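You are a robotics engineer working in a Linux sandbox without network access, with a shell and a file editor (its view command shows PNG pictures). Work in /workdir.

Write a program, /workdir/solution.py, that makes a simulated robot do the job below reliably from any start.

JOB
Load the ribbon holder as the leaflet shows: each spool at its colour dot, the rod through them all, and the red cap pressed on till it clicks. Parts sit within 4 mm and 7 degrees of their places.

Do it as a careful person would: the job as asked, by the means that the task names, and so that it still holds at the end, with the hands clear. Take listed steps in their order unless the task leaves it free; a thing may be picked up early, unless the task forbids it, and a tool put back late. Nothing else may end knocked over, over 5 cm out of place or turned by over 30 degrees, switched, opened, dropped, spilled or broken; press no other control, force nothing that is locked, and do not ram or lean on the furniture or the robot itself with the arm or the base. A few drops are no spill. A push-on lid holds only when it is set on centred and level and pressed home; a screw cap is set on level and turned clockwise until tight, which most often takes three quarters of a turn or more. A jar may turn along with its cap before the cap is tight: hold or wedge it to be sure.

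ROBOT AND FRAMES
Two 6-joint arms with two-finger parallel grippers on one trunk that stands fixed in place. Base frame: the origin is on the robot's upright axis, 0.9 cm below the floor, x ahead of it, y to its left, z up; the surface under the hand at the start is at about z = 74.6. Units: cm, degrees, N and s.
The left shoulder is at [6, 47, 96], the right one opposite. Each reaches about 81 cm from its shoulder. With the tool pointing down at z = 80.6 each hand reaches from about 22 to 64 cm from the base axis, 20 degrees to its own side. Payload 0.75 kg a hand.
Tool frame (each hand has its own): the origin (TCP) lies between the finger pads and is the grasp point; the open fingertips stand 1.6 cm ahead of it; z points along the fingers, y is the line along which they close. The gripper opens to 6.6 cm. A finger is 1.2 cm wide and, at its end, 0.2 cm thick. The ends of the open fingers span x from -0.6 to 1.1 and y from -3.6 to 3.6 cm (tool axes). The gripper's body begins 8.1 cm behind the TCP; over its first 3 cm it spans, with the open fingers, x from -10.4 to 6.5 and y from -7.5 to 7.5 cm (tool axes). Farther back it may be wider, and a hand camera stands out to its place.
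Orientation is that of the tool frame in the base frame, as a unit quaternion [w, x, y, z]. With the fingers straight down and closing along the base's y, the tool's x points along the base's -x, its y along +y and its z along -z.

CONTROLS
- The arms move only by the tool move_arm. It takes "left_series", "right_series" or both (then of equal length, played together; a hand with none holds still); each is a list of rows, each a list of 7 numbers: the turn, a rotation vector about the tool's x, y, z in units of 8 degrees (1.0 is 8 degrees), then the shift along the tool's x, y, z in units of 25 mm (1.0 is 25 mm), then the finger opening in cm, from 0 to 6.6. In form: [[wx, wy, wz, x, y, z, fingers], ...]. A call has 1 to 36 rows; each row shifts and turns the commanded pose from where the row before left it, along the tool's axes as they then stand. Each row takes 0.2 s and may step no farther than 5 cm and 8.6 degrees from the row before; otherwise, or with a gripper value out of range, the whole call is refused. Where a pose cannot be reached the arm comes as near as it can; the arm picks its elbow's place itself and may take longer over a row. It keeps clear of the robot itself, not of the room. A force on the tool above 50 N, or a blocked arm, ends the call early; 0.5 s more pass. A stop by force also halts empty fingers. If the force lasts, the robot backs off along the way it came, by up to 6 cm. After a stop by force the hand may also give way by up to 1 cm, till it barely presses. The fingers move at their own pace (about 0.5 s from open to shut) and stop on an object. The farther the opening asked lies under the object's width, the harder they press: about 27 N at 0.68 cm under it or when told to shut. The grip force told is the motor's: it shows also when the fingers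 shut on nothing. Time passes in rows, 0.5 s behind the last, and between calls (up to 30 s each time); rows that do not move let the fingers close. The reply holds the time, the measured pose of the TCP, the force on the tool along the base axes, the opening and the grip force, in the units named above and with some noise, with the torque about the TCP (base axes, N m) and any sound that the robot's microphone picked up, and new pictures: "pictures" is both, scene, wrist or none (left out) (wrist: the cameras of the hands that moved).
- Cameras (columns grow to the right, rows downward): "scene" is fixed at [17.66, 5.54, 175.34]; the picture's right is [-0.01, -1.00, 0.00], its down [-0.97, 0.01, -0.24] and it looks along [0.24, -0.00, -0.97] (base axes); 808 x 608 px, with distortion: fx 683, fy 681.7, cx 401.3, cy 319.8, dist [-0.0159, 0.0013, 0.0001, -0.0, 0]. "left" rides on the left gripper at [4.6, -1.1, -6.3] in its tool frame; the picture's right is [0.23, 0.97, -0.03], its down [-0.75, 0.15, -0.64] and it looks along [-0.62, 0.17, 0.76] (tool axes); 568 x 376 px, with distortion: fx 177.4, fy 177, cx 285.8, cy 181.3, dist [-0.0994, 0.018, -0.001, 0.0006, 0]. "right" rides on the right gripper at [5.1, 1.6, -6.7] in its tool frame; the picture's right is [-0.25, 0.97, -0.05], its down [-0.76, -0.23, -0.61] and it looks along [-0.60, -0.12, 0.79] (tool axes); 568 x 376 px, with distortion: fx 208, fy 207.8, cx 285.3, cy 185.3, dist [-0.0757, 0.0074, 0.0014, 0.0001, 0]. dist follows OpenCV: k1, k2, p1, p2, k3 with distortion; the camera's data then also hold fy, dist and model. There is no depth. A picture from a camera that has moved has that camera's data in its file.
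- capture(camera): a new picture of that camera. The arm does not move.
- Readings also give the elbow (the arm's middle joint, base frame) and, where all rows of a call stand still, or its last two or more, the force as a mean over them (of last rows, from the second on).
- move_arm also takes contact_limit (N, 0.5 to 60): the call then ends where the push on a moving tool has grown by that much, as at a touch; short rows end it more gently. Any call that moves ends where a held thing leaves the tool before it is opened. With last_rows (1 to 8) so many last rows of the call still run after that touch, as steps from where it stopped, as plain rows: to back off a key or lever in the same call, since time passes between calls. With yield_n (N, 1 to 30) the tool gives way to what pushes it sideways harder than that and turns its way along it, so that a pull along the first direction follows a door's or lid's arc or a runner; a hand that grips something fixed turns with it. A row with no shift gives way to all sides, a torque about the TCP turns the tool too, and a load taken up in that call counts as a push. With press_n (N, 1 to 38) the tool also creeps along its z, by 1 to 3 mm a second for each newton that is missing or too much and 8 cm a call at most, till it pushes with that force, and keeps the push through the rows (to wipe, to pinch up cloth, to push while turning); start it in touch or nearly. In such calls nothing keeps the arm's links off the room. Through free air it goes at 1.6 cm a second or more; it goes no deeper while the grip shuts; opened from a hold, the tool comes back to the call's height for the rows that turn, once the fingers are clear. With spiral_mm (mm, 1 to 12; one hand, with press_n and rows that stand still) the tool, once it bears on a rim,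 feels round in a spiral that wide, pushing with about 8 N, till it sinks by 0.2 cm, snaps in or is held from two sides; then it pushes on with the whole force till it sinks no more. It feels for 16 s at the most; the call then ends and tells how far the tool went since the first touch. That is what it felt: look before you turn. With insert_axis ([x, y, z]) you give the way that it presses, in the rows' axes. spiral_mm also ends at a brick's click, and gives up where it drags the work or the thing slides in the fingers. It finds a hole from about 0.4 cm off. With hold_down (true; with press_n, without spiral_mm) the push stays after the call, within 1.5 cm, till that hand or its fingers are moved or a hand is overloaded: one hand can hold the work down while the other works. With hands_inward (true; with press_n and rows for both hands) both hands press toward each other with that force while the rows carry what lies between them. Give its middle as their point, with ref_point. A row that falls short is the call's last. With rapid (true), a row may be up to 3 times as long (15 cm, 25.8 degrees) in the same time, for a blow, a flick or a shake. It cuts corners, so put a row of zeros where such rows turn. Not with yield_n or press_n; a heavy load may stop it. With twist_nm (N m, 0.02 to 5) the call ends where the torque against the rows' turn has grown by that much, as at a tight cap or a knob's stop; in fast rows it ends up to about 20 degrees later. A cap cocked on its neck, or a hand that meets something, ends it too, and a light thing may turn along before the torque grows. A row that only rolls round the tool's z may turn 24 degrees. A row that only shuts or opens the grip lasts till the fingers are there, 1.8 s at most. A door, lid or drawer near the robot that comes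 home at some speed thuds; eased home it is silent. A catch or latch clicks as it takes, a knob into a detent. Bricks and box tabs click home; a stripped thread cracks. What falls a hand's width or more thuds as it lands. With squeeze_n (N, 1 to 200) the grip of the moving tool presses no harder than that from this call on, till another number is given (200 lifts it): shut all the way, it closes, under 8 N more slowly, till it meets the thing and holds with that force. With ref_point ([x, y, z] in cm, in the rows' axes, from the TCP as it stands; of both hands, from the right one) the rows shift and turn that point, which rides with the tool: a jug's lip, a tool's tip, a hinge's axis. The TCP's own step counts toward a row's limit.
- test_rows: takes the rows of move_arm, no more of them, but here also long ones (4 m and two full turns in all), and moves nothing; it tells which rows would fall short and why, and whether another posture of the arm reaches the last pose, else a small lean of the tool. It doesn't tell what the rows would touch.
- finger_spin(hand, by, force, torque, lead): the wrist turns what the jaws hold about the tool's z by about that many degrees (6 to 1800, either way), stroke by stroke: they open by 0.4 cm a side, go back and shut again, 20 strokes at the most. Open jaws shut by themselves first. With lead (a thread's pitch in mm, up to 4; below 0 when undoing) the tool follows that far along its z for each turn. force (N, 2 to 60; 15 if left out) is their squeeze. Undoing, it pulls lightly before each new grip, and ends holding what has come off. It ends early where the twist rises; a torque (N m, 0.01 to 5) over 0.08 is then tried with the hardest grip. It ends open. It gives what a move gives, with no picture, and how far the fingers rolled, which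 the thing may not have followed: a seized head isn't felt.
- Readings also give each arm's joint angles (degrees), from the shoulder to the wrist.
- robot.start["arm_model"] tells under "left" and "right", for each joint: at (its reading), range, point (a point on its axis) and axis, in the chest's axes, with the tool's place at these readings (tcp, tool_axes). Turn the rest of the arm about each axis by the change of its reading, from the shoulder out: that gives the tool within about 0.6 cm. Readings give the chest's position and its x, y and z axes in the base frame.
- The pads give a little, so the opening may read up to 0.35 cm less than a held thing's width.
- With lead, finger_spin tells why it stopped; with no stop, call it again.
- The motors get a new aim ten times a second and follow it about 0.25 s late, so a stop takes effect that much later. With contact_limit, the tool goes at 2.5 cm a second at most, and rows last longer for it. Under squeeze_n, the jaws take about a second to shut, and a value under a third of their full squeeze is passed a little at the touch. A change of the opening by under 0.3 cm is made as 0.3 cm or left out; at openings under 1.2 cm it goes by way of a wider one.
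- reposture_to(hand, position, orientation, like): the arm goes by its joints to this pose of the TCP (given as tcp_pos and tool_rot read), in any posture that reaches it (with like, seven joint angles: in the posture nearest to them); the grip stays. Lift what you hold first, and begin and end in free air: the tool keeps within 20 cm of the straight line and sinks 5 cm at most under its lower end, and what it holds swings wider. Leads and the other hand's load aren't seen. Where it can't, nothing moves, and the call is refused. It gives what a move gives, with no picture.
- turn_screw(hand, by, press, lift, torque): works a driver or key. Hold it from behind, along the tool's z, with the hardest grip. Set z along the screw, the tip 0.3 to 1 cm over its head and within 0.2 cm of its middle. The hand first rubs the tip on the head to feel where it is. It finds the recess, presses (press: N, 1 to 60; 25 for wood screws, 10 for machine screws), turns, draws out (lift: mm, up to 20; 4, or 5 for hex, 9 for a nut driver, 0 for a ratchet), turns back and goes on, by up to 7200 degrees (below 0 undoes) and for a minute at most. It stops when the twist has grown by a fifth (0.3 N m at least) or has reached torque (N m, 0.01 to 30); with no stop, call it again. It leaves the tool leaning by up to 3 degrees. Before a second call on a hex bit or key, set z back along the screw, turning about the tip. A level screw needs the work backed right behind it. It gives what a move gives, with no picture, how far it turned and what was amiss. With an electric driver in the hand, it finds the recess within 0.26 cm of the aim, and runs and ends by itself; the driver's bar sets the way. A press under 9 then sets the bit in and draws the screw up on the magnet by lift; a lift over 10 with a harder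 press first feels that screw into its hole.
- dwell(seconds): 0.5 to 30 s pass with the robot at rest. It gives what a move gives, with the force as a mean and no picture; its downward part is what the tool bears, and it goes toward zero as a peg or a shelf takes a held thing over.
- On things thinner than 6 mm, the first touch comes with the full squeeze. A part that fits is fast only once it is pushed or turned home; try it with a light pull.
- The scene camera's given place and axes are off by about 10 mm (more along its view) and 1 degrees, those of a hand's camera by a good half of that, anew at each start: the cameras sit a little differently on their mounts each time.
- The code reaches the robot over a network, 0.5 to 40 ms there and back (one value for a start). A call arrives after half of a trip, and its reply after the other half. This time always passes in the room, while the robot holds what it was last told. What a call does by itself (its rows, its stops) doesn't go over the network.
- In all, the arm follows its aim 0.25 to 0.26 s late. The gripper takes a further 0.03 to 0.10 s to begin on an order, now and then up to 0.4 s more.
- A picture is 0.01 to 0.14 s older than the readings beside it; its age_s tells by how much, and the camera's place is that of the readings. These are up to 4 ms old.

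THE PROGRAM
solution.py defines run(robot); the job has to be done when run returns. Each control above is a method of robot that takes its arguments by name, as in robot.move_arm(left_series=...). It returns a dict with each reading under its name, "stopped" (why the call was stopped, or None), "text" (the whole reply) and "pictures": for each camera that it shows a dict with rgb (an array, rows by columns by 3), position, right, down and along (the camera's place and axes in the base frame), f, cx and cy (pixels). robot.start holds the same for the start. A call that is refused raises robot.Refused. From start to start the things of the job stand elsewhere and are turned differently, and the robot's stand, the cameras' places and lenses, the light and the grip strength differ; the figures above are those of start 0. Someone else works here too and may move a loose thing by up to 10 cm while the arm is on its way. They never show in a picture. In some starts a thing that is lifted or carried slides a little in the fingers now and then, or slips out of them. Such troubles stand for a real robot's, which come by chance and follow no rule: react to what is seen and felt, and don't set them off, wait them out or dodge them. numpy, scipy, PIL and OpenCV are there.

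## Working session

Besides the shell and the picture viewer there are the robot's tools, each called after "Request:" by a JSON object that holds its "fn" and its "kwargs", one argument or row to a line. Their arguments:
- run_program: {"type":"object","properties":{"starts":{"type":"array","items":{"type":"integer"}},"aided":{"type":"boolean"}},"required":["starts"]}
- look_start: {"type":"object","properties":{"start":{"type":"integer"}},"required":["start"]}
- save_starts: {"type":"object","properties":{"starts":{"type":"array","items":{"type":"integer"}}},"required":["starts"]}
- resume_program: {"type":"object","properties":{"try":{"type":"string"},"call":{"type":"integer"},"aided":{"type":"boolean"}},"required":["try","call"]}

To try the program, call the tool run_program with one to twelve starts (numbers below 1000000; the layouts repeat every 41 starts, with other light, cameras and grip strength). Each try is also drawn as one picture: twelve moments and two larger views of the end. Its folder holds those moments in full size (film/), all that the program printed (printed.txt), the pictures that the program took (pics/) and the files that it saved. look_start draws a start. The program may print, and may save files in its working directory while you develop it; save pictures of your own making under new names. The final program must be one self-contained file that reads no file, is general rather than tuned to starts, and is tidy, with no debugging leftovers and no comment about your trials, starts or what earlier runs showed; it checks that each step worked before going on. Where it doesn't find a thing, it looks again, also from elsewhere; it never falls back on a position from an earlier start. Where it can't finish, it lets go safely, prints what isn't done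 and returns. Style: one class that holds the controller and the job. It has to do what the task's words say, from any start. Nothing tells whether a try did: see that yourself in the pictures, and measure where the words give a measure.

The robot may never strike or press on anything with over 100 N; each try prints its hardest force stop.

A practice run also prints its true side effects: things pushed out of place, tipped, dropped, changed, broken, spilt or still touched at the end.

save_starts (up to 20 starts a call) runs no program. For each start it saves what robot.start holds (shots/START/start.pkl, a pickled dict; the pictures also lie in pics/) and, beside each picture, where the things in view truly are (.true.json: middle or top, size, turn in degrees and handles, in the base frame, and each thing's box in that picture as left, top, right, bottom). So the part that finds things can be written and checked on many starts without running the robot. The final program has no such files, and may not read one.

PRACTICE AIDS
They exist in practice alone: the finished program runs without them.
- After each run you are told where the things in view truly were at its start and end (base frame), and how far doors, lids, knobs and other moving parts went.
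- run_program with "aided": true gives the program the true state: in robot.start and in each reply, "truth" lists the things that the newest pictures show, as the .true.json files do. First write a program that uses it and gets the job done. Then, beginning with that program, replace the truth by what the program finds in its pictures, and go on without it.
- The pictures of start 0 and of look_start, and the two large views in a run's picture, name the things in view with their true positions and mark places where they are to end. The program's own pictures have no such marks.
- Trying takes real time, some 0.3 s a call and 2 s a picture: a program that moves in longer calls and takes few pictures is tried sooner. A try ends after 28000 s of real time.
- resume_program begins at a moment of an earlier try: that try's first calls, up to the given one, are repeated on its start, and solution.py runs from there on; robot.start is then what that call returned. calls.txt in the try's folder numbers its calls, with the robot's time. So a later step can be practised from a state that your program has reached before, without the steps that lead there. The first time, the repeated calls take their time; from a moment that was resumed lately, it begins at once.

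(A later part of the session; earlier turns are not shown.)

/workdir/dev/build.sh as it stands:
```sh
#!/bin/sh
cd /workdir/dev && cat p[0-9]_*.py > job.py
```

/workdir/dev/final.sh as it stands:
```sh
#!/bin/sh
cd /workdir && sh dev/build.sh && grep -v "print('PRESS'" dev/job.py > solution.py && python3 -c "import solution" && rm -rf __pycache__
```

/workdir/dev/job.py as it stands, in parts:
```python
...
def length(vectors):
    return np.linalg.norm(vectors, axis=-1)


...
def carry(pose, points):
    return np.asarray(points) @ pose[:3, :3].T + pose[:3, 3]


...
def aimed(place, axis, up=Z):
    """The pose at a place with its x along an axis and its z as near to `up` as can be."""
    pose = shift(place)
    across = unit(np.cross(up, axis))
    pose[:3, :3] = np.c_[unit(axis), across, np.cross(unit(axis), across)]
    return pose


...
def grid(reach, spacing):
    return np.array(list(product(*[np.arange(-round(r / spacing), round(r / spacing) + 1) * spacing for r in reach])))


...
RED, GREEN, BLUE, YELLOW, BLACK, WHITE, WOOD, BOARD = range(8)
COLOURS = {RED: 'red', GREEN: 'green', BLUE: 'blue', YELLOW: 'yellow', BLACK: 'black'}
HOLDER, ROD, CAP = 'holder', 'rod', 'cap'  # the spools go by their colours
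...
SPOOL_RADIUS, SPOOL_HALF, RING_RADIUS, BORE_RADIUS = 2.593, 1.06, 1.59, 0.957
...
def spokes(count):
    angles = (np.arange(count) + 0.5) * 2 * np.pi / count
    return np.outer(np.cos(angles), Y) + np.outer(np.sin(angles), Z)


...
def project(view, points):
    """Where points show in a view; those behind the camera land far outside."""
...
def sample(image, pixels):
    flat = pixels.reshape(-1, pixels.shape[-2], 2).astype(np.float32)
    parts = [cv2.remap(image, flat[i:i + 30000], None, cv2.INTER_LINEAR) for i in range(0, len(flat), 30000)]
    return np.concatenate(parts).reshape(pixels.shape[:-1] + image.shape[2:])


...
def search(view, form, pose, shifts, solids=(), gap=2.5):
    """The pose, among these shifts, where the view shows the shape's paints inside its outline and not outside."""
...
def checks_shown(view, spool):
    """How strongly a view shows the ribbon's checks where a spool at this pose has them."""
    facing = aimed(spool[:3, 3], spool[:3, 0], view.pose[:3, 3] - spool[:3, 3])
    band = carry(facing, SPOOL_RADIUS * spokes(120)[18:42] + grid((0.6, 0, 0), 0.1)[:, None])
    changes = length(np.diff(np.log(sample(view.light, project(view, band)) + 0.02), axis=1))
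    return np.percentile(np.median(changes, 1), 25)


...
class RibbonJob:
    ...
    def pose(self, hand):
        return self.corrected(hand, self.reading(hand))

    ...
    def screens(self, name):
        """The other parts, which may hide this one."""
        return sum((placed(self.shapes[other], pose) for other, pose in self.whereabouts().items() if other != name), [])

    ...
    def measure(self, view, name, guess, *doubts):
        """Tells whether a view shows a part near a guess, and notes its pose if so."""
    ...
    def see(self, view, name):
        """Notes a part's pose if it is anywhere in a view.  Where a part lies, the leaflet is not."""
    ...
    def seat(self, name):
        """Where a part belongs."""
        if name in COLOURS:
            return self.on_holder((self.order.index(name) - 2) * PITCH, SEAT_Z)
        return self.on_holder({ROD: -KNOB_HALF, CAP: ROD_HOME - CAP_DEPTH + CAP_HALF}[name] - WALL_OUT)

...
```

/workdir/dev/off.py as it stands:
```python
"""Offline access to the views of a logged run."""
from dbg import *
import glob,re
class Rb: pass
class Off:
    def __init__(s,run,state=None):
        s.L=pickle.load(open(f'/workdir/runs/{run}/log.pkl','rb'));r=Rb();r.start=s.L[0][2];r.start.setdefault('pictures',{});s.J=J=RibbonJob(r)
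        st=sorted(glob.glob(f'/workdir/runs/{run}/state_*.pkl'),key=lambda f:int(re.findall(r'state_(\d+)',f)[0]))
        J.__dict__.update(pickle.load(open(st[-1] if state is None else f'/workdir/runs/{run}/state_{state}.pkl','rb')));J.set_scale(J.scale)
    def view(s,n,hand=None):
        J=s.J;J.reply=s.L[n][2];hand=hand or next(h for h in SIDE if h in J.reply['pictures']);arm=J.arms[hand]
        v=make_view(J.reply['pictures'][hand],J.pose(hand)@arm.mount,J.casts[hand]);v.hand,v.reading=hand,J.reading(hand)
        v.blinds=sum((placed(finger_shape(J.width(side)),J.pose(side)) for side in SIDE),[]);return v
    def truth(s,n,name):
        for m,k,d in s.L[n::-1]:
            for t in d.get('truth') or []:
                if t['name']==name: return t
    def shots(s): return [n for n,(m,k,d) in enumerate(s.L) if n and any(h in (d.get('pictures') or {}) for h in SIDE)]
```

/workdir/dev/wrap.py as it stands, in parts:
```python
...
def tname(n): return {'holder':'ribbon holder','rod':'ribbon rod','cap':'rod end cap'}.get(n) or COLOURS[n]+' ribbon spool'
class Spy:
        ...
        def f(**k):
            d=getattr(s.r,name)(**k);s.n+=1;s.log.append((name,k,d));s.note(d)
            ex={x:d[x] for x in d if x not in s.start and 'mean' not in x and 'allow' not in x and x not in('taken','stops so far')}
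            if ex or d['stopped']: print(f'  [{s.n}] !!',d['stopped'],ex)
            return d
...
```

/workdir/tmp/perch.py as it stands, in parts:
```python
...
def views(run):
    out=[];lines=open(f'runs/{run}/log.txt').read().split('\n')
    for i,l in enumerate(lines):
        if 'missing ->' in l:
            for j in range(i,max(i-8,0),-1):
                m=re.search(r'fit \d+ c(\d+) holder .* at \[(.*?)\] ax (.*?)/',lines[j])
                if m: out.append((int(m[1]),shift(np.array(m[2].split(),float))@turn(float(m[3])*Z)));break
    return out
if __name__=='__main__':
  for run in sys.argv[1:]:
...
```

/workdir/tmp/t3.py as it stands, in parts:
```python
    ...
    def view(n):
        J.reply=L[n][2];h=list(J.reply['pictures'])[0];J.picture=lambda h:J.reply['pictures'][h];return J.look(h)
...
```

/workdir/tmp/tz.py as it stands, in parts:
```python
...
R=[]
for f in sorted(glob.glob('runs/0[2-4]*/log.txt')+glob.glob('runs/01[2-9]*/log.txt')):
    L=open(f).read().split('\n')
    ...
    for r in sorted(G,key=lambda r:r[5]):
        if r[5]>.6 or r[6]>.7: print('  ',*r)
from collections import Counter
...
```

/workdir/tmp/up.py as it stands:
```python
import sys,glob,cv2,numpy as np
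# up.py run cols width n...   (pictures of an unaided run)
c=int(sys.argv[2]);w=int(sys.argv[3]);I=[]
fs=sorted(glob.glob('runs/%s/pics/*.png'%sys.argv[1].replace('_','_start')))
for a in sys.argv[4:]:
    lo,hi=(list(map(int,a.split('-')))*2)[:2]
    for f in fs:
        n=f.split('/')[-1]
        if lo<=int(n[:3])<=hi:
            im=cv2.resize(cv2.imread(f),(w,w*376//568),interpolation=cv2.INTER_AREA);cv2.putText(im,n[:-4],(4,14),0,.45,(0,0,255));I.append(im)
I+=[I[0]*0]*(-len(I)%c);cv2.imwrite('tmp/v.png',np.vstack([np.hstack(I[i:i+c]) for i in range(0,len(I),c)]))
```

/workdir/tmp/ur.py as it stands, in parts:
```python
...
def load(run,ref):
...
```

```bash
cd /workdir && cp tmp/final_037.py solution.py; r=$(ls runs | tail -1 | cut -c1-3); sed "s#glob.glob('runs/0\[2-4\]\*/log.txt')+glob.glob('runs/01\[2-9\]\*/log.txt')#glob.glob('runs/$r*/log.txt')#; s/if r\[5\]>.6 or r\[6\]>.7/if end or r[5]>.6/" tmp/tz.py > tmp/tz2.py; python3 tmp/tz2.py
```

```text
end 8 z miss of those truly <0.85 above the seat [0.15 0.2  0.27 0.31 0.32 0.33]
   044_start249 right True 0.6 True 0.14 0.45 0.47 -0.17 88.0
   044_start420 right True -0.6 True 0.16 0.26 -0.21 0.49 92.0
   044_start243 right True 0.6 True 0.18 0.32 0.49 -0.14 89.0
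   044_start440 right True -0.6 True 0.19 0.5 -0.41 0.55 91.0
   044_start420 right True 0.6 True 0.2 0.25 0.53 -0.15 89.0
   044_start243 left True -0.6 True 0.25 0.52 -0.44 -0.24 88.0
   044_start249 left True -0.6 True 0.25 0.55 -0.51 -0.2 89.0
   044_start440 right True 0.6 True 0.33 0.5 0.54 -0.14 89.0
inner 12 z miss of those truly <0.85 above the seat [-0.03  0.08  0.18  0.21  0.22  0.23]
----
left slot 4 [] {}
left slot 0 [(88.0, 1), (89.0, 1)] {88.0: 0.25, 89.0: 0.25}
left inner [(90.0, 5), (91.0, 1)]
right slot 4 [(88.0, 1), (89.0, 3)] {88.0: 0.14, 89.0: 0.24}
right slot 0 [(91.0, 1), (92.0, 1)] {91.0: 0.19, 92.0: 0.16}
right inner [(90.0, 6)]
```

```bash
cd /workdir && sh dev/final.sh && diff tmp/final_037.py solution.py; cp solution.py tmp/final_045.py
```

```text
1221c1221
<     def at_seat(self, hand, along, across=0, up=0):
---
>     def at_seat(self, hand, along, across=0, up=0, slant=0):
1223c1223
<         return self.seat(self.arms[hand].load) @ shift((along, across, up)) @ inverse(self.arms[hand].grip)
---
>         return self.seat(self.arms[hand].load) @ shift((along, across, up)) @ turn(slant * Y) @ inverse(self.arms[hand].grip)
1279c1279
<     def lower_spool(self, hand, start, end):
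---
>     def lower_spool(self, hand, start, end, slant=0):
1282c1282
<         top, bottom = (self.at_seat(hand, along, 0, up) for along, up in (start, end))
---
>         top, bottom = (self.at_seat(hand, along, 0, up, slant) for along, up in (start, end))
1290c1290,1291
<         An end spool is drawn against its wall.  The others are aimed a little short, as the wrist gives way forward at a touch.
---
>         An end spool is drawn against its wall, foot first.  The others are aimed a little short, as the wrist gives way
>         forward at a touch.
1299c1300
<         down = self.lower_spool(hand, *stops[:2]) and self.lower_spool(hand, *stops[2:])
---
>         down = self.lower_spool(hand, *stops[:2]) and self.lower_spool(hand, *stops[2:], 1.8 * inward)
```

Request:
{"fn": "run_program", "kwargs": {
  "starts": [442,443,444,445,446,447,448]
}}

```text
start 442: the program ran to its end; ended at 874 s after 387 calls; force stops 0; side effects: none; picture: runs/045_start442/film.png
truly, at the start (base frame, cm): ribbon holder middle [43.4, 0.0, 73.1], turned 73.0 degrees; red ribbon spool middle [55.8, -19.6, 71.2], turned -81.0 degrees; blue ribbon spool middle [42.0, -19.1, 71.2], turned 104.0 degrees; yellow ribbon spool middle [46.1, 27.3, 71.2], turned -27.0 degrees; black ribbon spool middle [50.2, 13.6, 71.2], turned 115.0 degrees; green ribbon spool middle [45.5, -25.9, 71.2], turned 109.0 degrees; ribbon rod middle [33.8, 15.3, 72.3], turned 3.0 degrees; rod end cap middle [34.7, -9.2, 71.8], turned 3.0 degrees; blue project board middle [44.6, -0.6, 70.9], turned -87.0 degrees; leaflet middle [73.1, -1.5, 82.9], turned -86.0 degrees
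truly, at the end (base frame, cm): ribbon holder middle [42.1, 0.3, 73.1], turned -92.0 degrees; red ribbon spool middle [42.3, 5.0, 74.0], turned 178.0 degrees; blue ribbon spool middle [42.2, 2.7, 74.0], turned -2.0 degrees; yellow ribbon spool middle [42.1, 0.3, 74.0], turned -2.0 degrees; black ribbon spool middle [42.0, -2.1, 74.0], turned -2.0 degrees; green ribbon spool middle [42.0, -4.5, 74.0], turned -2.0 degrees; ribbon rod middle [42.1, 0.6, 74.1], turned -2.0 degrees; rod end cap middle [41.9, -7.6, 74.1], turned 178.0 degrees
Trouble: the yellow spool is not where it was.
The holder is loaded.

start 443: the program ran to its end; ended at 861 s after 374 calls; force stops 0; side effects: none; picture: runs/045_start443/film.png
truly, at the start (base frame, cm): ribbon holder middle [37.6, -10.3, 73.4], turned -89.0 degrees; red ribbon spool middle [36.3, -33.1, 71.4], turned 168.0 degrees; green ribbon spool middle [41.3, -23.7, 71.4], turned -128.0 degrees; blue ribbon spool middle [57.1, 19.3, 71.2], turned 97.0 degrees; yellow ribbon spool middle [45.3, 27.5, 71.4], turned -52.0 degrees; black ribbon spool middle [27.6, -27.2, 71.4], turned 133.0 degrees; ribbon rod middle [28.0, 10.3, 72.5], turned -1.0 degrees; rod end cap middle [26.9, -15.4, 72.0], turned -1.0 degrees; blue project board middle [38.0, -7.3, 71.1], turned -91.0 degrees; leaflet middle [68.9, -8.0, 83.0], turned -82.0 degrees
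truly, at the end (base frame, cm): ribbon holder middle [35.8, -4.1, 73.4], turned -90.0 degrees; red ribbon spool middle [35.8, 1.0, 74.4], turned 0.0 degrees; green ribbon spool middle [35.8, -1.6, 74.4], turned 0.0 degrees; blue ribbon spool middle [35.8, -4.0, 74.4], turned 180.0 degrees; yellow ribbon spool middle [35.8, -6.5, 74.4], turned 180.0 degrees; black ribbon spool middle [35.8, -9.1, 74.4], turned 0.0 degrees; ribbon rod middle [35.8, -3.7, 74.4], turned 0.0 degrees; rod end cap middle [35.8, -12.3, 74.4], turned 0.0 degrees
Trouble: the black spool is not where it was.
Trouble: the yellow spool is not where it was.
The holder is loaded.

start 444: the program ran to its end; ended at 836 s after 370 calls; force stops 0; side effects: none; picture: runs/045_start444/film.png
truly, at the start (base frame, cm): ribbon holder middle [44.2, -6.0, 81.5], turned 1.0 degrees; red ribbon spool middle [60.4, 7.3, 79.6], turned 16.0 degrees; black ribbon spool middle [35.3, -29.6, 79.6], turned -126.0 degrees; green ribbon spool middle [51.9, -29.5, 79.6], turned -26.0 degrees; yellow ribbon spool middle [39.9, -38.2, 79.6], turned -73.0 degrees; blue ribbon spool middle [57.5, 25.5, 79.6], turned -108.0 degrees; ribbon rod middle [39.9, 10.6, 80.6], turned -5.0 degrees; rod end cap middle [37.2, -15.3, 80.1], turned -5.0 degrees; blue project board middle [48.5, -7.7, 79.2], turned -95.0 degrees
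truly, at the end (base frame, cm): ribbon holder middle [47.1, -2.6, 81.5], turned -91.0 degrees; red ribbon spool middle [47.1, 2.4, 82.4], turned 179.0 degrees; black ribbon spool middle [47.1, -0.1, 82.4], turned 179.0 degrees; green ribbon spool middle [47.0, -2.7, 82.4], turned 179.0 degrees; yellow ribbon spool middle [47.0, -5.2, 82.4], turned 179.0 degrees; blue ribbon spool middle [47.0, -7.6, 82.4], turned -1.0 degrees; ribbon rod middle [47.1, -2.2, 82.4], turned -1.0 degrees; rod end cap middle [46.9, -10.9, 82.4], turned -1.0 degrees
Trouble: the red spool is not where it was.
The holder is loaded.

start 445: the program ran to its end; ended at 842 s after 392 calls; force stops 0; side effects: none; picture: runs/045_start445/film.png
truly, at the start (base frame, cm): ribbon holder middle [45.0, -9.1, 77.5], turned 11.0 degrees; red ribbon spool middle [47.8, -34.0, 75.5], turned 52.0 degrees; black ribbon spool middle [46.5, 5.4, 75.5], turned 23.0 degrees; green ribbon spool middle [35.7, -20.7, 75.5], turned 47.0 degrees; yellow ribbon spool middle [50.7, 22.0, 75.5], turned 180.0 degrees; blue ribbon spool middle [39.0, -30.9, 75.5], turned -139.0 degrees; ribbon rod middle [31.5, 13.9, 76.6], turned 174.0 degrees; rod end cap middle [28.3, -11.2, 76.1], turned -6.0 degrees; blue project board middle [40.1, -4.2, 75.2], turned -96.0 degrees; leaflet middle [67.9, -7.1, 87.1], turned -96.0 degrees
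truly, at the end (base frame, cm): ribbon holder middle [40.6, -5.2, 77.5], turned -93.0 degrees; red ribbon spool middle [40.8, -0.2, 78.5], turned 177.0 degrees; black ribbon spool middle [40.7, -2.8, 78.5], turned 177.0 degrees; green ribbon spool middle [40.6, -5.2, 78.5], turned 177.0 degrees; yellow ribbon spool middle [40.4, -7.7, 78.5], turned 177.0 degrees; blue ribbon spool middle [40.3, -10.2, 78.5], turned -3.0 degrees; ribbon rod middle [40.6, -4.9, 78.5], turned -3.0 degrees; rod end cap middle [40.2, -13.4, 78.5], turned 177.0 degrees
The holder is loaded.

start 446: the program ran to its end; ended at 875 s after 377 calls; force stops 0; side effects: none; picture: runs/045_start446/film.png
truly, at the start (base frame, cm): ribbon holder middle [50.8, 3.1, 80.4], turned -178.0 degrees; red ribbon spool middle [62.5, -10.6, 78.6], turned 9.0 degrees; green ribbon spool middle [57.3, 18.9, 78.6], turned 159.0 degrees; yellow ribbon spool middle [49.2, -5.4, 78.6], turned -30.0 degrees; black ribbon spool middle [58.2, -24.0, 78.6], turned 39.0 degrees; blue ribbon spool middle [54.6, 37.1, 78.6], turned 20.0 degrees; ribbon rod middle [38.2, 19.7, 79.6], turned 4.0 degrees; rod end cap middle [39.3, -6.3, 79.1], turned 4.0 degrees; blue project board middle [49.0, 2.9, 78.3], turned -86.0 degrees
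truly, at the end (base frame, cm): ribbon holder middle [45.7, 6.3, 80.4], turned -90.0 degrees; red ribbon spool middle [45.7, 11.4, 81.3], turned 0.0 degrees; green ribbon spool middle [45.7, 8.8, 81.3], turned 0.0 degrees; yellow ribbon spool middle [45.7, 6.3, 81.4], turned -180.0 degrees; black ribbon spool middle [45.7, 3.7, 81.4], turned 0.0 degrees; blue ribbon spool middle [45.7, 1.2, 81.3], turned 0.0 degrees; ribbon rod middle [45.7, 6.5, 81.4], turned 0.0 degrees; rod end cap middle [45.8, -2.2, 81.4], turned -180.0 degrees
Trouble: the red spool is not where it was.
The holder is loaded.

start 447: the program ran to its end; ended at 790 s after 340 calls; force stops 0; side effects: none; picture: runs/045_start447/film.png
truly, at the start (base frame, cm): ribbon holder middle [45.8, 3.5, 73.2], turned 176.0 degrees; red ribbon spool middle [55.1, -12.6, 71.3], turned 41.0 degrees; yellow ribbon spool middle [47.0, 21.7, 71.3], turned 166.0 degrees; green ribbon spool middle [35.3, -11.7, 71.3], turned -7.0 degrees; black ribbon spool middle [39.5, -22.5, 71.3], turned -54.0 degrees; blue ribbon spool middle [45.8, 34.4, 71.3], turned 99.0 degrees; ribbon rod middle [28.6, 22.2, 72.3], turned 7.0 degrees; rod end cap middle [31.1, -3.2, 71.8], turned 6.0 degrees; blue project board middle [40.5, 6.3, 71.0], turned -83.0 degrees; leaflet middle [70.3, 3.2, 82.9], turned -87.0 degrees
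truly, at the end (base frame, cm): ribbon holder middle [43.0, 0.6, 73.2], turned -90.0 degrees; red ribbon spool middle [43.0, 5.6, 74.1], turned 0.0 degrees; yellow ribbon spool middle [43.0, 3.1, 74.1], turned -180.0 degrees; green ribbon spool middle [43.0, 0.6, 74.1], turned -180.0 degrees; black ribbon spool middle [43.0, -1.9, 74.1], turned -180.0 degrees; blue ribbon spool middle [43.1, -4.4, 74.1], turned -180.0 degrees; ribbon rod middle [43.0, 0.8, 74.1], turned 0.0 degrees; rod end cap middle [43.1, -7.8, 74.1], turned -180.0 degrees
The holder is loaded.

start 448: the program ran to its end; ended at 769 s after 345 calls; force stops 0; side effects: none; picture: runs/045_start448/film.png
truly, at the start (base frame, cm): ribbon holder middle [42.0, -10.9, 73.9], turned -118.0 degrees; red ribbon spool middle [47.1, 21.0, 72.0], turned -37.0 degrees; green ribbon spool middle [55.1, 5.9, 72.0], turned -68.0 degrees; yellow ribbon spool middle [48.7, -21.5, 72.0], turned -36.0 degrees; black ribbon spool middle [27.0, -27.9, 72.0], turned 48.0 degrees; blue ribbon spool middle [34.7, -35.6, 72.0], turned 81.0 degrees; ribbon rod middle [33.6, 12.0, 73.1], turned -2.0 degrees; rod end cap middle [32.1, -13.3, 72.6], turned -2.0 degrees; blue project board middle [43.2, -5.5, 71.7], turned -92.0 degrees; leaflet middle [72.0, -8.4, 83.6], turned -94.0 degrees
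truly, at the end (base frame, cm): ribbon holder middle [41.0, -1.5, 73.9], turned -89.0 degrees; red ribbon spool middle [40.9, 3.5, 74.9], turned -179.0 degrees; green ribbon spool middle [41.0, 0.9, 74.9], turned 1.0 degrees; yellow ribbon spool middle [41.0, -1.5, 74.9], turned 1.0 degrees; black ribbon spool middle [41.1, -4.0, 74.9], turned -179.0 degrees; blue ribbon spool middle [41.1, -6.4, 74.9], turned 1.0 degrees; ribbon rod middle [41.0, -1.1, 74.9], turned 1.0 degrees; rod end cap middle [41.2, -9.6, 74.9], turned 1.0 degrees
The holder is loaded.
```

Request:
{"fn": "run_program", "kwargs": {
  "starts": [449,450,451,452,453,454,455]
}}

```text
start 449: the program ran to its end; ended at 752 s after 333 calls; force stops 0; side effects: none; picture: runs/046_start449/film.png
truly, at the start (base frame, cm): ribbon holder middle [45.0, 3.8, 72.4], turned -74.0 degrees; red ribbon spool middle [30.8, -23.0, 70.4], turned -113.0 degrees; yellow ribbon spool middle [55.2, 17.2, 70.4], turned 140.0 degrees; black ribbon spool middle [54.7, -13.6, 70.4], turned 17.0 degrees; blue ribbon spool middle [46.9, -24.8, 70.4], turned 71.0 degrees; green ribbon spool middle [50.2, 30.9, 70.4], turned 133.0 degrees; ribbon rod middle [34.8, 14.3, 71.5], turned 0.0 degrees; rod end cap middle [34.2, -11.8, 71.0], turned 0.0 degrees; blue project board middle [45.1, -3.3, 70.1], turned -90.0 degrees; leaflet middle [73.5, -6.4, 82.0], turned -91.0 degrees
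truly, at the end (base frame, cm): ribbon holder middle [42.0, 0.0, 72.4], turned -91.0 degrees; red ribbon spool middle [42.1, 5.1, 73.4], turned -1.0 degrees; yellow ribbon spool middle [42.1, 2.6, 73.3], turned 179.0 degrees; black ribbon spool middle [42.0, 0.0, 73.3], turned -1.0 degrees; blue ribbon spool middle [42.0, -2.5, 73.3], turned -1.0 degrees; green ribbon spool middle [42.0, -5.1, 73.3], turned -1.0 degrees; ribbon rod middle [42.0, 0.3, 73.4], turned -1.0 degrees; rod end cap middle [42.0, -8.4, 73.4], turned 179.0 degrees
Trouble: stopped in row 7 (left hand): the held thing left the tool; the commanded pose is now the measured one.
The holder is loaded.

start 450: the program ran to its end; ended at 879 s after 381 calls; force stops 0; side effects: none; picture: runs/046_start450/film.png
truly, at the start (base frame, cm): ribbon holder middle [47.5, 4.5, 82.0], turned 111.0 degrees; red ribbon spool middle [37.1, -24.1, 80.1], turned -111.0 degrees; yellow ribbon spool middle [55.1, 14.8, 80.1], turned -145.0 degrees; green ribbon spool middle [62.2, -10.7, 80.1], turned 94.0 degrees; black ribbon spool middle [51.0, -22.0, 80.1], turned 12.0 degrees; blue ribbon spool middle [51.2, 33.2, 80.1], turned 40.0 degrees; ribbon rod middle [36.1, 14.5, 81.1], turned 6.0 degrees; rod end cap middle [38.2, -10.0, 80.7], turned 6.0 degrees; blue project board middle [47.6, -0.9, 79.8], turned -84.0 degrees
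truly, at the end (base frame, cm): ribbon holder middle [45.3, 4.1, 82.0], turned -90.0 degrees; red ribbon spool middle [45.3, 8.9, 82.9], turned 0.0 degrees; yellow ribbon spool middle [45.3, 6.5, 82.9], turned 0.0 degrees; green ribbon spool middle [45.3, 4.1, 82.9], turned 0.0 degrees; black ribbon spool middle [45.4, 1.7, 82.9], turned -180.0 degrees; blue ribbon spool middle [45.4, -0.7, 82.9], turned -180.0 degrees; ribbon rod middle [45.3, 4.4, 82.9], turned 0.0 degrees; rod end cap middle [45.4, -3.8, 82.9], turned 0.0 degrees
The holder is loaded.

start 451: the program ran to its end; ended at 816 s after 366 calls; force stops 0; side effects: none; picture: runs/046_start451/film.png
truly, at the start (base frame, cm): ribbon holder middle [44.4, -7.3, 78.1], turned 96.0 degrees; red ribbon spool middle [48.5, 13.0, 76.2], turned -33.0 degrees; green ribbon spool middle [51.3, 31.9, 76.2], turned -140.0 degrees; blue ribbon spool middle [49.4, -28.1, 76.2], turned -121.0 degrees; yellow ribbon spool middle [60.9, -23.0, 76.2], turned -37.0 degrees; black ribbon spool middle [35.4, -29.8, 76.2], turned 111.0 degrees; ribbon rod middle [36.1, 15.0, 77.2], turned 4.0 degrees; rod end cap middle [37.3, -9.5, 76.8], turned 4.0 degrees; blue project board middle [47.0, -0.8, 75.9], turned -86.0 degrees; leaflet middle [76.0, -1.2, 87.9], turned -84.0 degrees
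truly, at the end (base frame, cm): ribbon holder middle [45.5, -1.0, 78.1], turned -91.0 degrees; red ribbon spool middle [45.6, 3.8, 79.0], turned 179.0 degrees; green ribbon spool middle [45.6, 1.3, 79.0], turned -1.0 degrees; blue ribbon spool middle [45.5, -1.0, 79.0], turned 179.0 degrees; yellow ribbon spool middle [45.5, -3.4, 79.0], turned 179.0 degrees; black ribbon spool middle [45.5, -5.8, 79.0], turned 179.0 degrees; ribbon rod middle [45.5, -0.7, 79.0], turned -1.0 degrees; rod end cap middle [45.4, -8.8, 79.0], turned 179.0 degrees
The holder is loaded.

start 452: the program ran to its end; ended at 683 s after 321 calls; force stops 0; side effects: none; picture: runs/046_start452/film.png
truly, at the start (base frame, cm): ribbon holder middle [46.0, -8.8, 83.7], turned -106.0 degrees; red ribbon spool middle [54.1, -28.1, 81.8], turned -93.0 degrees; black ribbon spool middle [50.3, 23.0, 81.8], turned -17.0 degrees; green ribbon spool middle [47.3, -33.4, 81.8], turned 141.0 degrees; blue ribbon spool middle [35.7, -26.0, 81.8], turned 160.0 degrees; yellow ribbon spool middle [67.5, 17.2, 81.3], turned 102.0 degrees; ribbon rod middle [34.6, 8.2, 82.8], turned 4.0 degrees; rod end cap middle [35.9, -17.4, 82.4], turned 4.0 degrees; blue project board middle [45.6, -8.3, 81.5], turned -86.0 degrees; leaflet middle [74.0, -8.2, 93.5], turned -85.0 degrees
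truly, at the end (base frame, cm): ribbon holder middle [45.0, -5.8, 83.7], turned -87.0 degrees; red ribbon spool middle [44.8, -0.9, 84.6], turned -177.0 degrees; black ribbon spool middle [50.3, 23.0, 81.8], turned -17.0 degrees; green ribbon spool middle [45.0, -5.8, 84.6], turned 3.0 degrees; blue ribbon spool middle [45.1, -8.4, 84.6], turned -177.0 degrees; yellow ribbon spool middle [45.2, -10.8, 84.6], turned -177.0 degrees; ribbon rod middle [45.0, -5.5, 84.6], turned 3.0 degrees; rod end cap middle [45.4, -14.0, 84.6], turned -178.0 degrees; blue project board middle [45.6, -8.3, 81.5], turned -86.0 degrees
The holder is loaded.

start 453: the program ran to its end; ended at 736 s after 340 calls; force stops 0; side effects: none; picture: runs/046_start453/film.png
truly, at the start (base frame, cm): ribbon holder middle [50.6, -0.9, 78.7], turned -84.0 degrees; red ribbon spool middle [39.9, -17.0, 76.7], turned 23.0 degrees; black ribbon spool middle [60.0, -28.3, 76.7], turned -119.0 degrees; green ribbon spool middle [58.1, 32.0, 76.7], turned 148.0 degrees; yellow ribbon spool middle [44.4, -30.2, 76.7], turned -174.0 degrees; blue ribbon spool middle [55.3, 23.9, 76.7], turned 104.0 degrees; ribbon rod middle [40.9, 20.3, 77.8], turned 1.0 degrees; rod end cap middle [41.0, -5.1, 77.3], turned 1.0 degrees; blue project board middle [51.6, 3.4, 76.4], turned -89.0 degrees
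truly, at the end (base frame, cm): ribbon holder middle [51.5, -1.2, 78.7], turned -83.0 degrees; red ribbon spool middle [50.9, 3.8, 79.6], turned 7.0 degrees; black ribbon spool middle [51.2, 1.2, 79.6], turned -173.0 degrees; green ribbon spool middle [51.5, -1.2, 79.6], turned -173.0 degrees; yellow ribbon spool middle [51.8, -3.6, 79.6], turned 7.0 degrees; blue ribbon spool middle [52.0, -6.1, 79.6], turned -173.0 degrees; ribbon rod middle [51.4, -0.8, 79.6], turned 7.0 degrees; rod end cap middle [52.4, -9.3, 79.6], turned 7.0 degrees
The holder is loaded.

start 454: the program ran to its end; ended at 873 s after 384 calls; force stops 0; side effects: none; picture: runs/046_start454/film.png
truly, at the start (base frame, cm): ribbon holder middle [48.7, -2.3, 72.1], turned 101.0 degrees; red ribbon spool middle [59.5, 19.8, 70.1], turned -62.0 degrees; yellow ribbon spool middle [54.6, -30.9, 70.1], turned 77.0 degrees; blue ribbon spool middle [55.4, 31.8, 69.9], turned -160.0 degrees; green ribbon spool middle [45.3, -24.2, 70.1], turned 180.0 degrees; black ribbon spool middle [61.6, -13.6, 70.1], turned -44.0 degrees; ribbon rod middle [40.4, 12.0, 71.2], turned 3.0 degrees; rod end cap middle [41.0, -12.6, 70.7], turned 3.0 degrees; blue project board middle [51.6, -4.1, 69.8], turned -87.0 degrees
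truly, at the end (base frame, cm): ribbon holder middle [48.3, 0.1, 72.1], turned -90.0 degrees; red ribbon spool middle [48.3, 4.9, 73.1], turned 0.0 degrees; yellow ribbon spool middle [48.3, 2.5, 73.1], turned 0.0 degrees; blue ribbon spool middle [48.3, 0.1, 73.1], turned 180.0 degrees; green ribbon spool middle [48.3, -2.3, 73.1], turned 180.0 degrees; black ribbon spool middle [48.3, -4.7, 73.1], turned 180.0 degrees; ribbon rod middle [48.3, 0.4, 73.1], turned 0.0 degrees
Trouble: the black spool is not where it was.
The holder is loaded.

start 455: the program ran to its end; ended at 906 s after 406 calls; force stops 0; side effects: none; picture: runs/046_start455/film.png
truly, at the start (base frame, cm): ribbon holder middle [38.0, -10.1, 75.0], turned -53.0 degrees; red ribbon spool middle [20.9, -24.2, 73.0], turned 165.0 degrees; blue ribbon spool middle [41.5, 7.2, 73.0], turned 169.0 degrees; green ribbon spool middle [45.3, 25.0, 73.0], turned 113.0 degrees; black ribbon spool middle [45.1, -24.2, 73.0], turned -27.0 degrees; yellow ribbon spool middle [31.1, -26.6, 73.0], turned 55.0 degrees; ribbon rod middle [24.8, 14.1, 74.1], turned -178.0 degrees; rod end cap middle [25.1, -11.3, 73.6], turned 2.0 degrees; blue project board middle [35.7, -2.6, 72.7], turned -88.0 degrees; leaflet middle [63.0, -3.2, 84.6], turned -86.0 degrees
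truly, at the end (base frame, cm): ribbon holder middle [35.6, -6.6, 75.0], turned -90.0 degrees; red ribbon spool middle [35.6, -1.6, 76.0], turned 0.0 degrees; blue ribbon spool middle [35.6, -4.2, 76.0], turned 0.0 degrees; green ribbon spool middle [35.6, -6.6, 76.0], turned 0.0 degrees; black ribbon spool middle [35.6, -9.1, 76.0], turned 180.0 degrees; yellow ribbon spool middle [35.6, -11.6, 76.0], turned 180.0 degrees; ribbon rod middle [35.6, -6.4, 76.0], turned 0.0 degrees; rod end cap middle [35.6, -14.9, 76.0], turned 180.0 degrees
Trouble: the blue spool is not where it was.
The holder is loaded.
```

```bash
cd /workdir && cat > tmp/ends.py <<'EOF'
import sys, glob, cv2, numpy as np
I = []
for run in sys.argv[1:]:
  for d in sorted(glob.glob(f'runs/{run}_start*')):
    p = sorted(glob.glob(d + '/pics/*.png'))[-1]
    im = cv2.resize(cv2.imread(p), (568, 376))[0:290, 150:440].copy()
    cv2.putText(im, d[-3:], (4, 14), 0, 0.5, (0, 0, 255), 1)
    I.append(im)
I += [I[0] * 0] * (-len(I) % 5)
cv2.imwrite('tmp/v.png', np.vstack([np.hstack(I[i:i + 5]) for i in range(0, len(I), 5)]))
EOF
rm -f tmp/v.png; python3 tmp/ends.py 045 046
```

```text
(no output)
```

View /workdir/tmp/v.png

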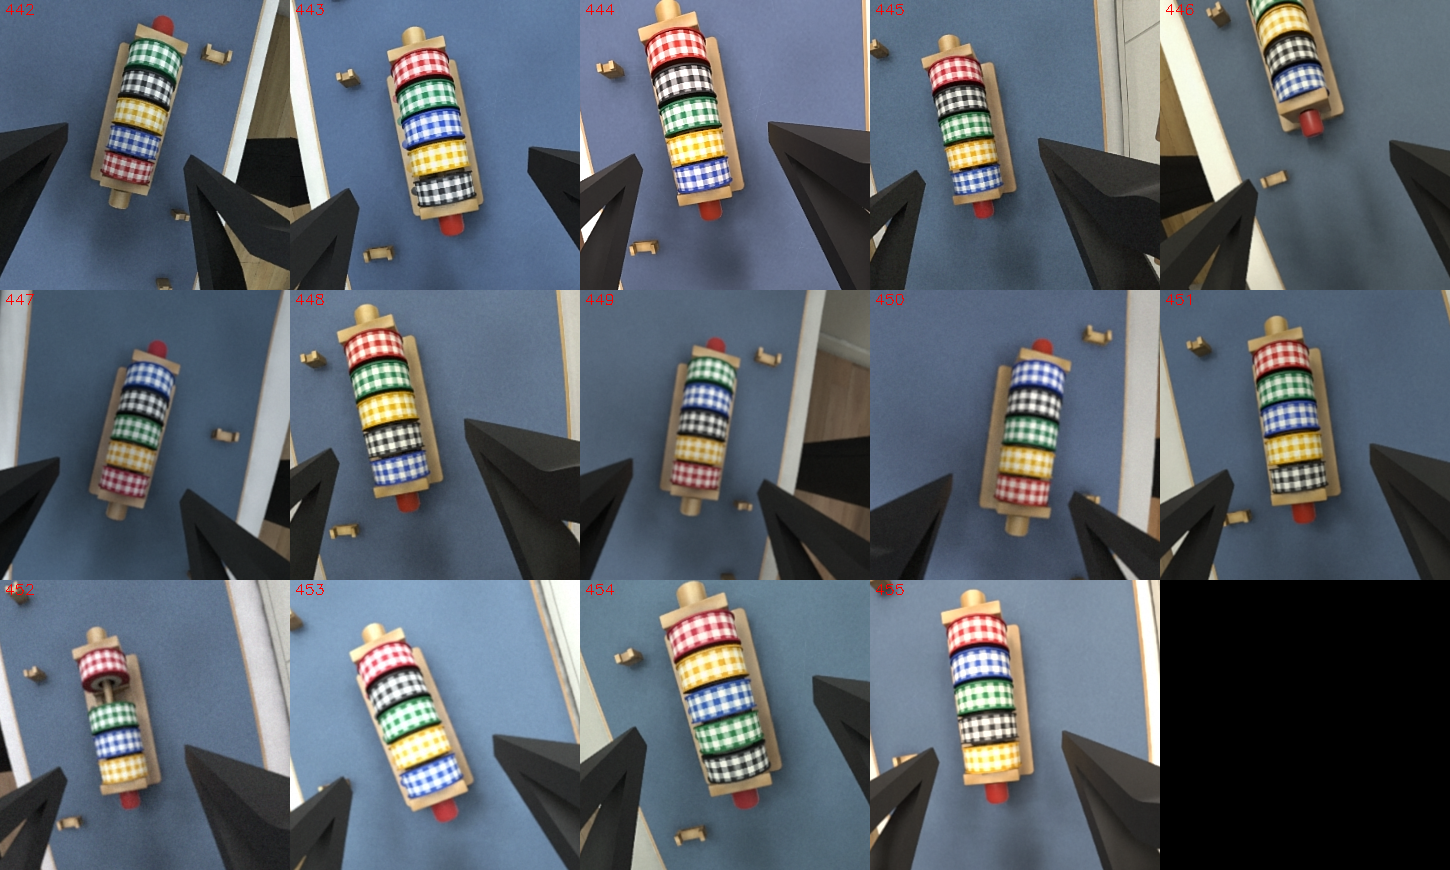

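Request:
{"fn": "save_starts", "kwargs": {
  "starts": [435,436,437,438,439,441,442,443,444,445,446,447,448,449,450,451,452,453,454,455]
}}

```text
shots/435: start.pkl, pics/000_scene.true.json, pics/000_right.true.json, pics/000_left.true.json
shots/436: start.pkl, pics/000_scene.true.json, pics/000_right.true.json, pics/000_left.true.json
shots/437: start.pkl, pics/000_scene.true.json, pics/000_right.true.json, pics/000_left.true.json
shots/438: start.pkl, pics/000_scene.true.json, pics/000_right.true.json, pics/000_left.true.json
shots/439: start.pkl, pics/000_scene.true.json, pics/000_right.true.json, pics/000_left.true.json
shots/441: start.pkl, pics/000_scene.true.json, pics/000_right.true.json, pics/000_left.true.json
shots/442: start.pkl, pics/000_scene.true.json, pics/000_right.true.json, pics/000_left.true.json
shots/443: start.pkl, pics/000_scene.true.json, pics/000_right.true.json, pics/000_left.true.json
shots/444: start.pkl, pics/000_scene.true.json, pics/000_right.true.json, pics/000_left.true.json
shots/445: start.pkl, pics/000_scene.true.json, pics/000_right.true.json, pics/000_left.true.json
shots/446: start.pkl, pics/000_scene.true.json, pics/000_right.true.json, pics/000_left.true.json
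shots/447: start.pkl, pics/000_scene.true.json, pics/000_right.true.json, pics/000_left.true.json
shots/448: start.pkl, pics/000_scene.true.json, pics/000_right.true.json, pics/000_left.true.json
shots/449: start.pkl, pics/000_scene.true.json, pics/000_right.true.json, pics/000_left.true.json
shots/450: start.pkl, pics/000_scene.true.json, pics/000_right.true.json, pics/000_left.true.json
shots/451: start.pkl, pics/000_scene.true.json, pics/000_right.true.json, pics/000_left.true.json
shots/452: start.pkl, pics/000_scene.true.json, pics/000_right.true.json, pics/000_left.true.json
shots/453: start.pkl, pics/000_scene.true.json, pics/000_right.true.json, pics/000_left.true.json
shots/454: start.pkl, pics/000_scene.true.json, pics/000_right.true.json, pics/000_left.true.json
shots/455: start.pkl, pics/000_scene.true.json, pics/000_right.true.json, pics/000_left.true.json
```

```bash
cd /workdir && ls runs/046_start452/pics | grep png | tr '\n' ' ' | sed 's/_left.png/L/g; s/_right.png/R/g; s/_scene.png/S/g'; rm -f tmp/v.png; python3 tmp/up.py 046_452 7 214 50-230; ls tmp/*.py | tr '\n' ' '; grep -n -i "in_place" NOTES* dev/NOTES* tmp/*.py 2>/dev/null | cut -c1-260 | head
```

```text
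000L 000R 000S 001L 002R 005S 007R 010R 012R 015R 018R 021R 023R 026R 031L 033L 036L 038L 041L 044L 046L 050R 055L 058S 061L 065R 068R 072R 085R 088R 090R 095R 101R 103R 107R 115R 119L 122L 126L 132L 134L 139L 151R 153R 156R 159R 165R 167R 171R 179R 181R 183R 187R 192R 194R 197R 206R 210L 212L 216L 227R 229R 253R 261R 263R 267L 269L 272R 274R 277R 282R 294R 298L 301L 305R 307R 309R 312R 323L 325L 328L 333L 363R tmp/ba.py tmp/cal.py tmp/cal2.py tmp/cal3.py tmp/capev.py tmp/capev2.py tmp/caphue.py tmp/capr.py tmp/capset.py tmp/dims.py tmp/dims2.py tmp/e.py tmp/e1.py tmp/e2.py tmp/e3.py tmp/e4.py tmp/e5.py tmp/ends.py tmp/err.py tmp/final.py tmp/final_028.py tmp/final_031.py tmp/final_034.py tmp/final_037.py tmp/final_045.py tmp/fing.py tmp/g1.py tmp/g2.py tmp/gdata.py tmp/hues.py tmp/inpl.py tmp/lagv.py tmp/land.py tmp/lay.py tmp/mc.py tmp/mc2.py tmp/mc3.py tmp/md.py tmp/mem.py tmp/mm.py tmp/mont.py tmp/moves.py tmp/mp.py tmp/old_job.py tmp/p9_before_nudge.py tmp/peck.py tmp/perch.py tmp/perch2.py tmp/perch3.py tmp/perch4.py tmp/perch5.py tmp/plan.py tmp/plan2.py tmp/pp.py tmp/press.py tmp/q.py tmp/rodr.py tmp/rodstat.py tmp/roll.py tmp/seated.py tmp/solution_011.py tmp/solution_017.py tmp/stiff.py tmp/stub.py tmp/stub_bias.py tmp/stub_drop.py tmp/stub_far.py tmp/stub_mix.py tmp/stub_peck.py tmp/t.py tmp/t1.py tmp/t2.py tmp/t3.py tmp/t4.py tmp/t420.py tmp/t5.py tmp/t6.py tmp/tab.py tmp/tfp.py tmp/tfp2.py tmp/tfp3.py tmp/tsv.py tmp/tz.py tmp/tz2.py tmp/ug.py tmp/up.py tmp/ur.py tmp/z.py tmp/final.py:1334:    def in_place(self, view, name):
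tmp/final.py:1347:        if not self.in_place(view, CAP):
tmp/final.py:1349:            if not self.in_place(view, ROD):
tmp/final.py:1350:                self.fitted = {colour for colour in COLOURS if self.in_place(view, colour)}
tmp/final_028.py:1412:    def in_place(self, view, colour):
tmp/final_028.py:1435:            self.fitted = {colour for colour in COLOURS if self.in_place(view, colour)}
tmp/final_031.py:1423:    def in_place(self, view, colour):
tmp/final_031.py:1446:            self.fitted = {colour for colour in COLOURS if self.in_place(view, colour)}
tmp/final_034.py:1428:    def in_place(self, view, colour):
tmp/final_034.py:1451:            self.fitted = {colour for colour in COLOURS if self.in_place(view, colour)}
```

View /workdir/tmp/v.png

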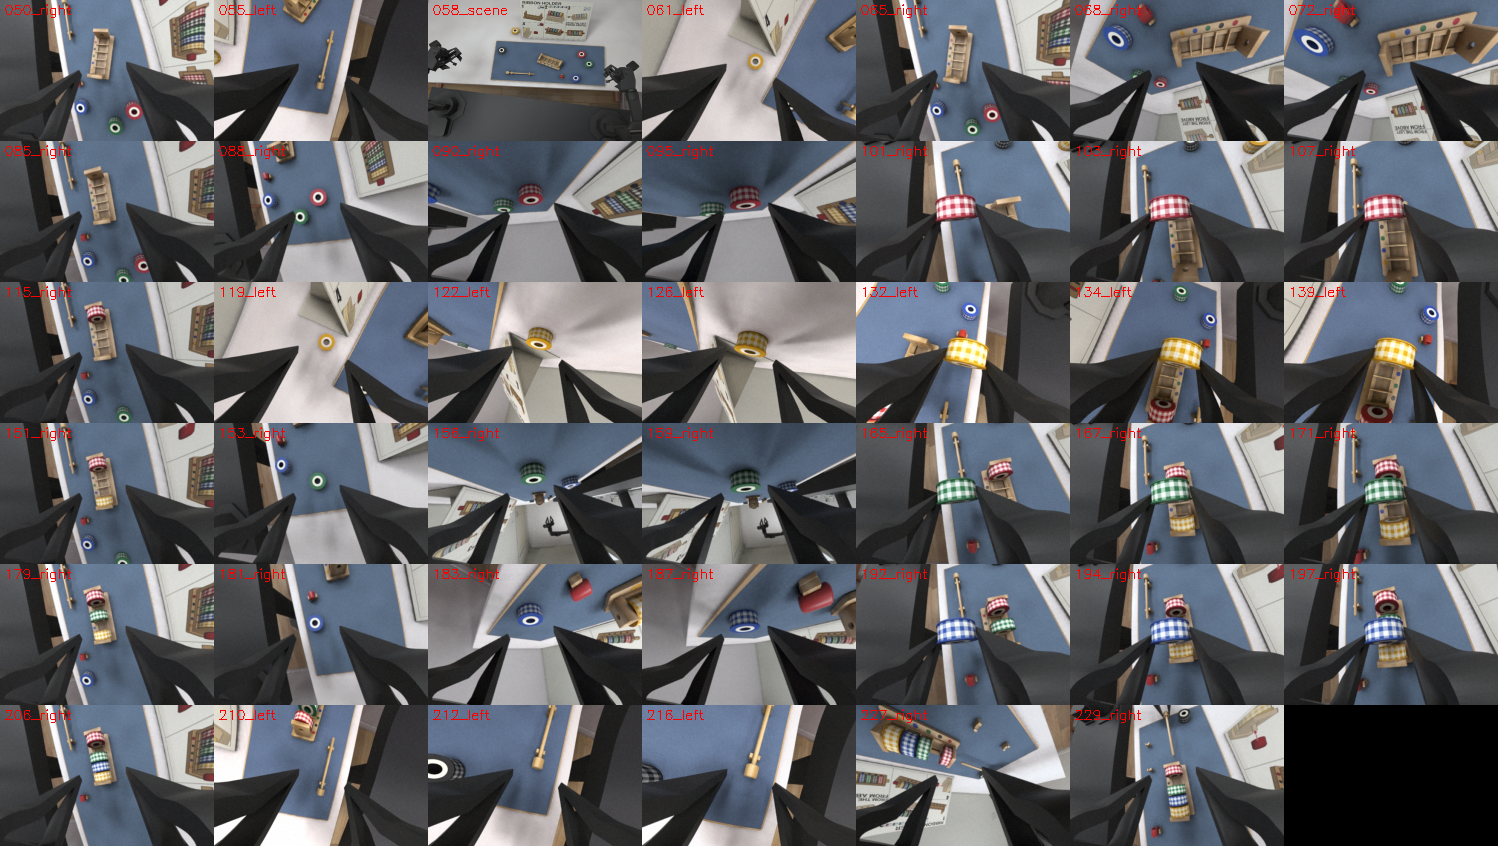

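```bash
cd /workdir && cat tmp/inpl.py | head -40; sed -n 1,60p dev/dbg.py | cut -c1-220; ls runs/*/log.pkl | wc -l; df -h . | tail -1
```

```text
import sys; sys.path.insert(0,'dev'); sys.path.insert(0,'tmp')
from perch import *
mx=[]
for run in sys.argv[1:]:
    run=run.split('/')[1]
    try: o=Off(run)
    except Exception as e: continue
    J=o.J
    for n,H in views(run):
        th=o.truth(n,'ribbon holder')
        if not th: break
        v=o.view(n);J.poses={HOLDER:H}
        for a in J.arms.values(): a.load=None
        hc=np.array(th['centre'])-[0,0,2.983*J.scale[1]]
        tr={c:(np.array(o.truth(n,tname(c))['centre'])-hc+H[:3,3]-J.seat(c)[:3,3])@H[:3,:3] for c in COLOURS}
        for c in COLOURS:
            if length(tr[c])<.8: J.poses[c]=J.seat(c)
        J.measure(v,HOLDER,H)
        for c in COLOURS:
            if length(tr[c])<.8: J.poses[c]=J.seat(c)
        for c in COLOURS:
            if length(tr[c])>3: continue
            t,nb=(search(v,J.shapes[c],J.seat(c),grid(r,0.1),J.screens(c))[1] for r in ((0.2,0.3,0),(1.8,0.8,0)))
            k=checks_shown(v,J.seat(c));ok=t*k>.05 and t>.9*nb
            if length(tr[c])<.8: mx.append((t/nb,t*k))
            if not ok or length(tr[c])>.8 or (run,n)==('022_start5',292): print(run,n,c,np.round(tr[c],1),f'{t:.2f} {t/nb:.2f} {t*k:.3f}')
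print(len(mx),np.percentile(mx,[0,.3,1,10],axis=0).round(2).T)
import sys,json,pickle,os
sys.path.insert(0,'/workdir/dev')
from job import *
import job
np.set_printoptions(precision=2,suppress=True,linewidth=200)
def campose(c):
    T=shift(c['position']);T[:3,:3]=Rotation.from_matrix(np.array([c['right'],c['down'],c['along']]).T).as_matrix();return T
def readpose(d,h):
    q=d[h+'_tool_rot'];T=shift(d[h+'_tcp_pos']);T[:3,:3]=Rotation.from_quat(list(q[1:])+[q[0]]).as_matrix();return T
def start(st): return pickle.load(open(f'/workdir/shots/{st}/start.pkl','rb'))
def truth(st):
    T={}
    for h in('left','right','scene'):
        for t in json.load(open(f'/workdir/shots/{st}/pics/000_{h}.true.json'))['things']: T[t['name']]=t
    return T
def draw(view,items,solids=(),size=(440,300),k=None,text='',gam=.8,centre=None):
    """items: [(form,pose)]"""
    O=[outline(view,f,p,solids) for f,p in items];U=np.vstack([o[1] for o in O]+[np.empty((0,2))])
    H,W=view.brightness.shape
    if len(U)==0: U=np.array([[0,0],[W,H]])
    c=(U.min(0)+U.max(0))/2 if centre is None else np.array(centre,float)
    if k is None: k=min(6,(np.array(size)/(U.max(0)-U.min(0)+24)).min())
    o=c-np.array(size)/2/k
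    im=cv2.warpAffine((255*view.light[:,:,::-1]**(gam/2.2)).astype(np.uint8),np.array([[k,0,-k*o[0]],[0,k,-k*o[1]]]),size,flags=cv2.INTER_CUBIC)
    for pts,px,ac,pa,ki in O:
        if not len(px): continue
        off,ok=find_edges(view,px,ac,pa,ki,2)
        for u,f,g in zip(px,off,ok): cv2.circle(im,tuple(np.rint((u-o)*k).astype(int).tolist()),1,(0,255,0) if g and abs(f)<1 else (0,0,255),-1)
    cv2.putText(im,text,(3,13),0,.45,(0,0,0),3);cv2.putText(im,text,(3,13),0,.45,(0,255,255),1)
    return im
def sheet(ims,cols=4,path='/workdir/tmp/v.png'):
    ims=list(ims)
    while len(ims)%cols: ims.append(ims[0]*0)
    cv2.imwrite(path,np.vstack([np.hstack(ims[i:i+cols]) for i in range(0,len(ims),cols)]))
115
/dev/vda        252G   17G   65G  21% /
```

```bash
cd /workdir && sed -n 1,16p tmp/perch.py | cut -c1-220; cat > tmp/slotset.py <<'EOF'
import sys; sys.path.insert(0,'dev'); sys.path.insert(0,'tmp')
from perch import *
from multiprocessing import Pool
import glob
def rec(J,v,run,n,there):
    out=[]
    for c in there: J.poses[c]=J.seat(c)
    for c in COLOURS:
        t,nb=(search(v,J.shapes[c],J.seat(c),grid(r,0.1),J.screens(c))[1] for r in ((0.2,0.3,0),(1.8,0.8,0)))
        s=J.seat(c);f=aimed(s[:3,3],s[:3,0],v.pose[:3,3]-s[:3,3])
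        px=project(v,carry(f,SPOOL_RADIUS*spokes(240)[30:90]+grid((1.2,0,0),0.1)[:,None]))
        out.append(dict(run=run,n=n,c=c,y=c in there,t=t,nb=nb,k=checks_shown(v,s),band=sample(v.light,px)))
    return out
def one(run):
    try: o=Off(run)
    except Exception as e: return []
    J=o.J;R=[]
    try:
      for n,H in views(run):
        th=o.truth(n,'ribbon holder')
        if not th: break
        v=o.view(n);J.poses={HOLDER:H}
        for a in J.arms.values(): a.load=None
        hc=np.array(th['centre'])-[0,0,2.983*J.scale[1]]
        tr={c:length(np.array(o.truth(n,tname(c))['centre'])-hc+H[:3,3]-J.seat(c)[:3,3]) for c in COLOURS}
        J.measure(v,HOLDER,H)
        R+=[dict(r,off=tr[r['c']]) for r in rec(J,v,run,n,[c for c in COLOURS if tr[c]<.8])]
    except Exception as e: print(run,repr(e)[:80])
    return R
if __name__=='__main__':
    runs=[f.split('/')[1] for f in sorted(glob.glob('runs/*/log.pkl'))]
    R=sum(Pool(2).map(one,runs,1),[])
    import ur
    J=ur.load('046_452','452')
    for n,there in ((85,[]),(115,[RED]),(151,[RED,YELLOW]),(179,[RED,YELLOW,GREEN]),(206,[RED,YELLOW,GREEN,BLUE]),(363,[RED,YELLOW,GREEN,BLUE])):
        v=J.at(n);J.poses={HOLDER:J.poses[HOLDER],**{c:J.seat(c) for c in there}};assert J.see(v,HOLDER)
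        R+=[dict(r,off=0 if r['y'] else 20) for r in rec(J,v,'046_start452',n,there)]
    pickle.dump(R,open('tmp/slots.pkl','wb'));print(len(R),sum(r['y'] for r in R))
EOF
OMP_NUM_THREADS=1 OPENBLAS_NUM_THREADS=1 python3 tmp/slotset.py 2>&1 | tail -8
```

```text
import sys; sys.path.insert(0,'dev')
from off import *
from wrap import tname
def views(run):
    out=[];lines=open(f'runs/{run}/log.txt').read().split('\n')
    for i,l in enumerate(lines):
        if 'missing ->' in l:
            for j in range(i,max(i-8,0),-1):
                m=re.search(r'fit \d+ c(\d+) holder .* at \[(.*?)\] ax (.*?)/',lines[j])
                if m: out.append((int(m[1]),shift(np.array(m[2].split(),float))@turn(float(m[3])*Z)));break
    return out
if __name__=='__main__':
  for run in sys.argv[1:]:
    run=run.replace('_','_start');o=Off(run);J=o.J
    for n,H in views(run)[:9]:
        v=o.view(n);J.poses={HOLDER:H}
5825 3102
```

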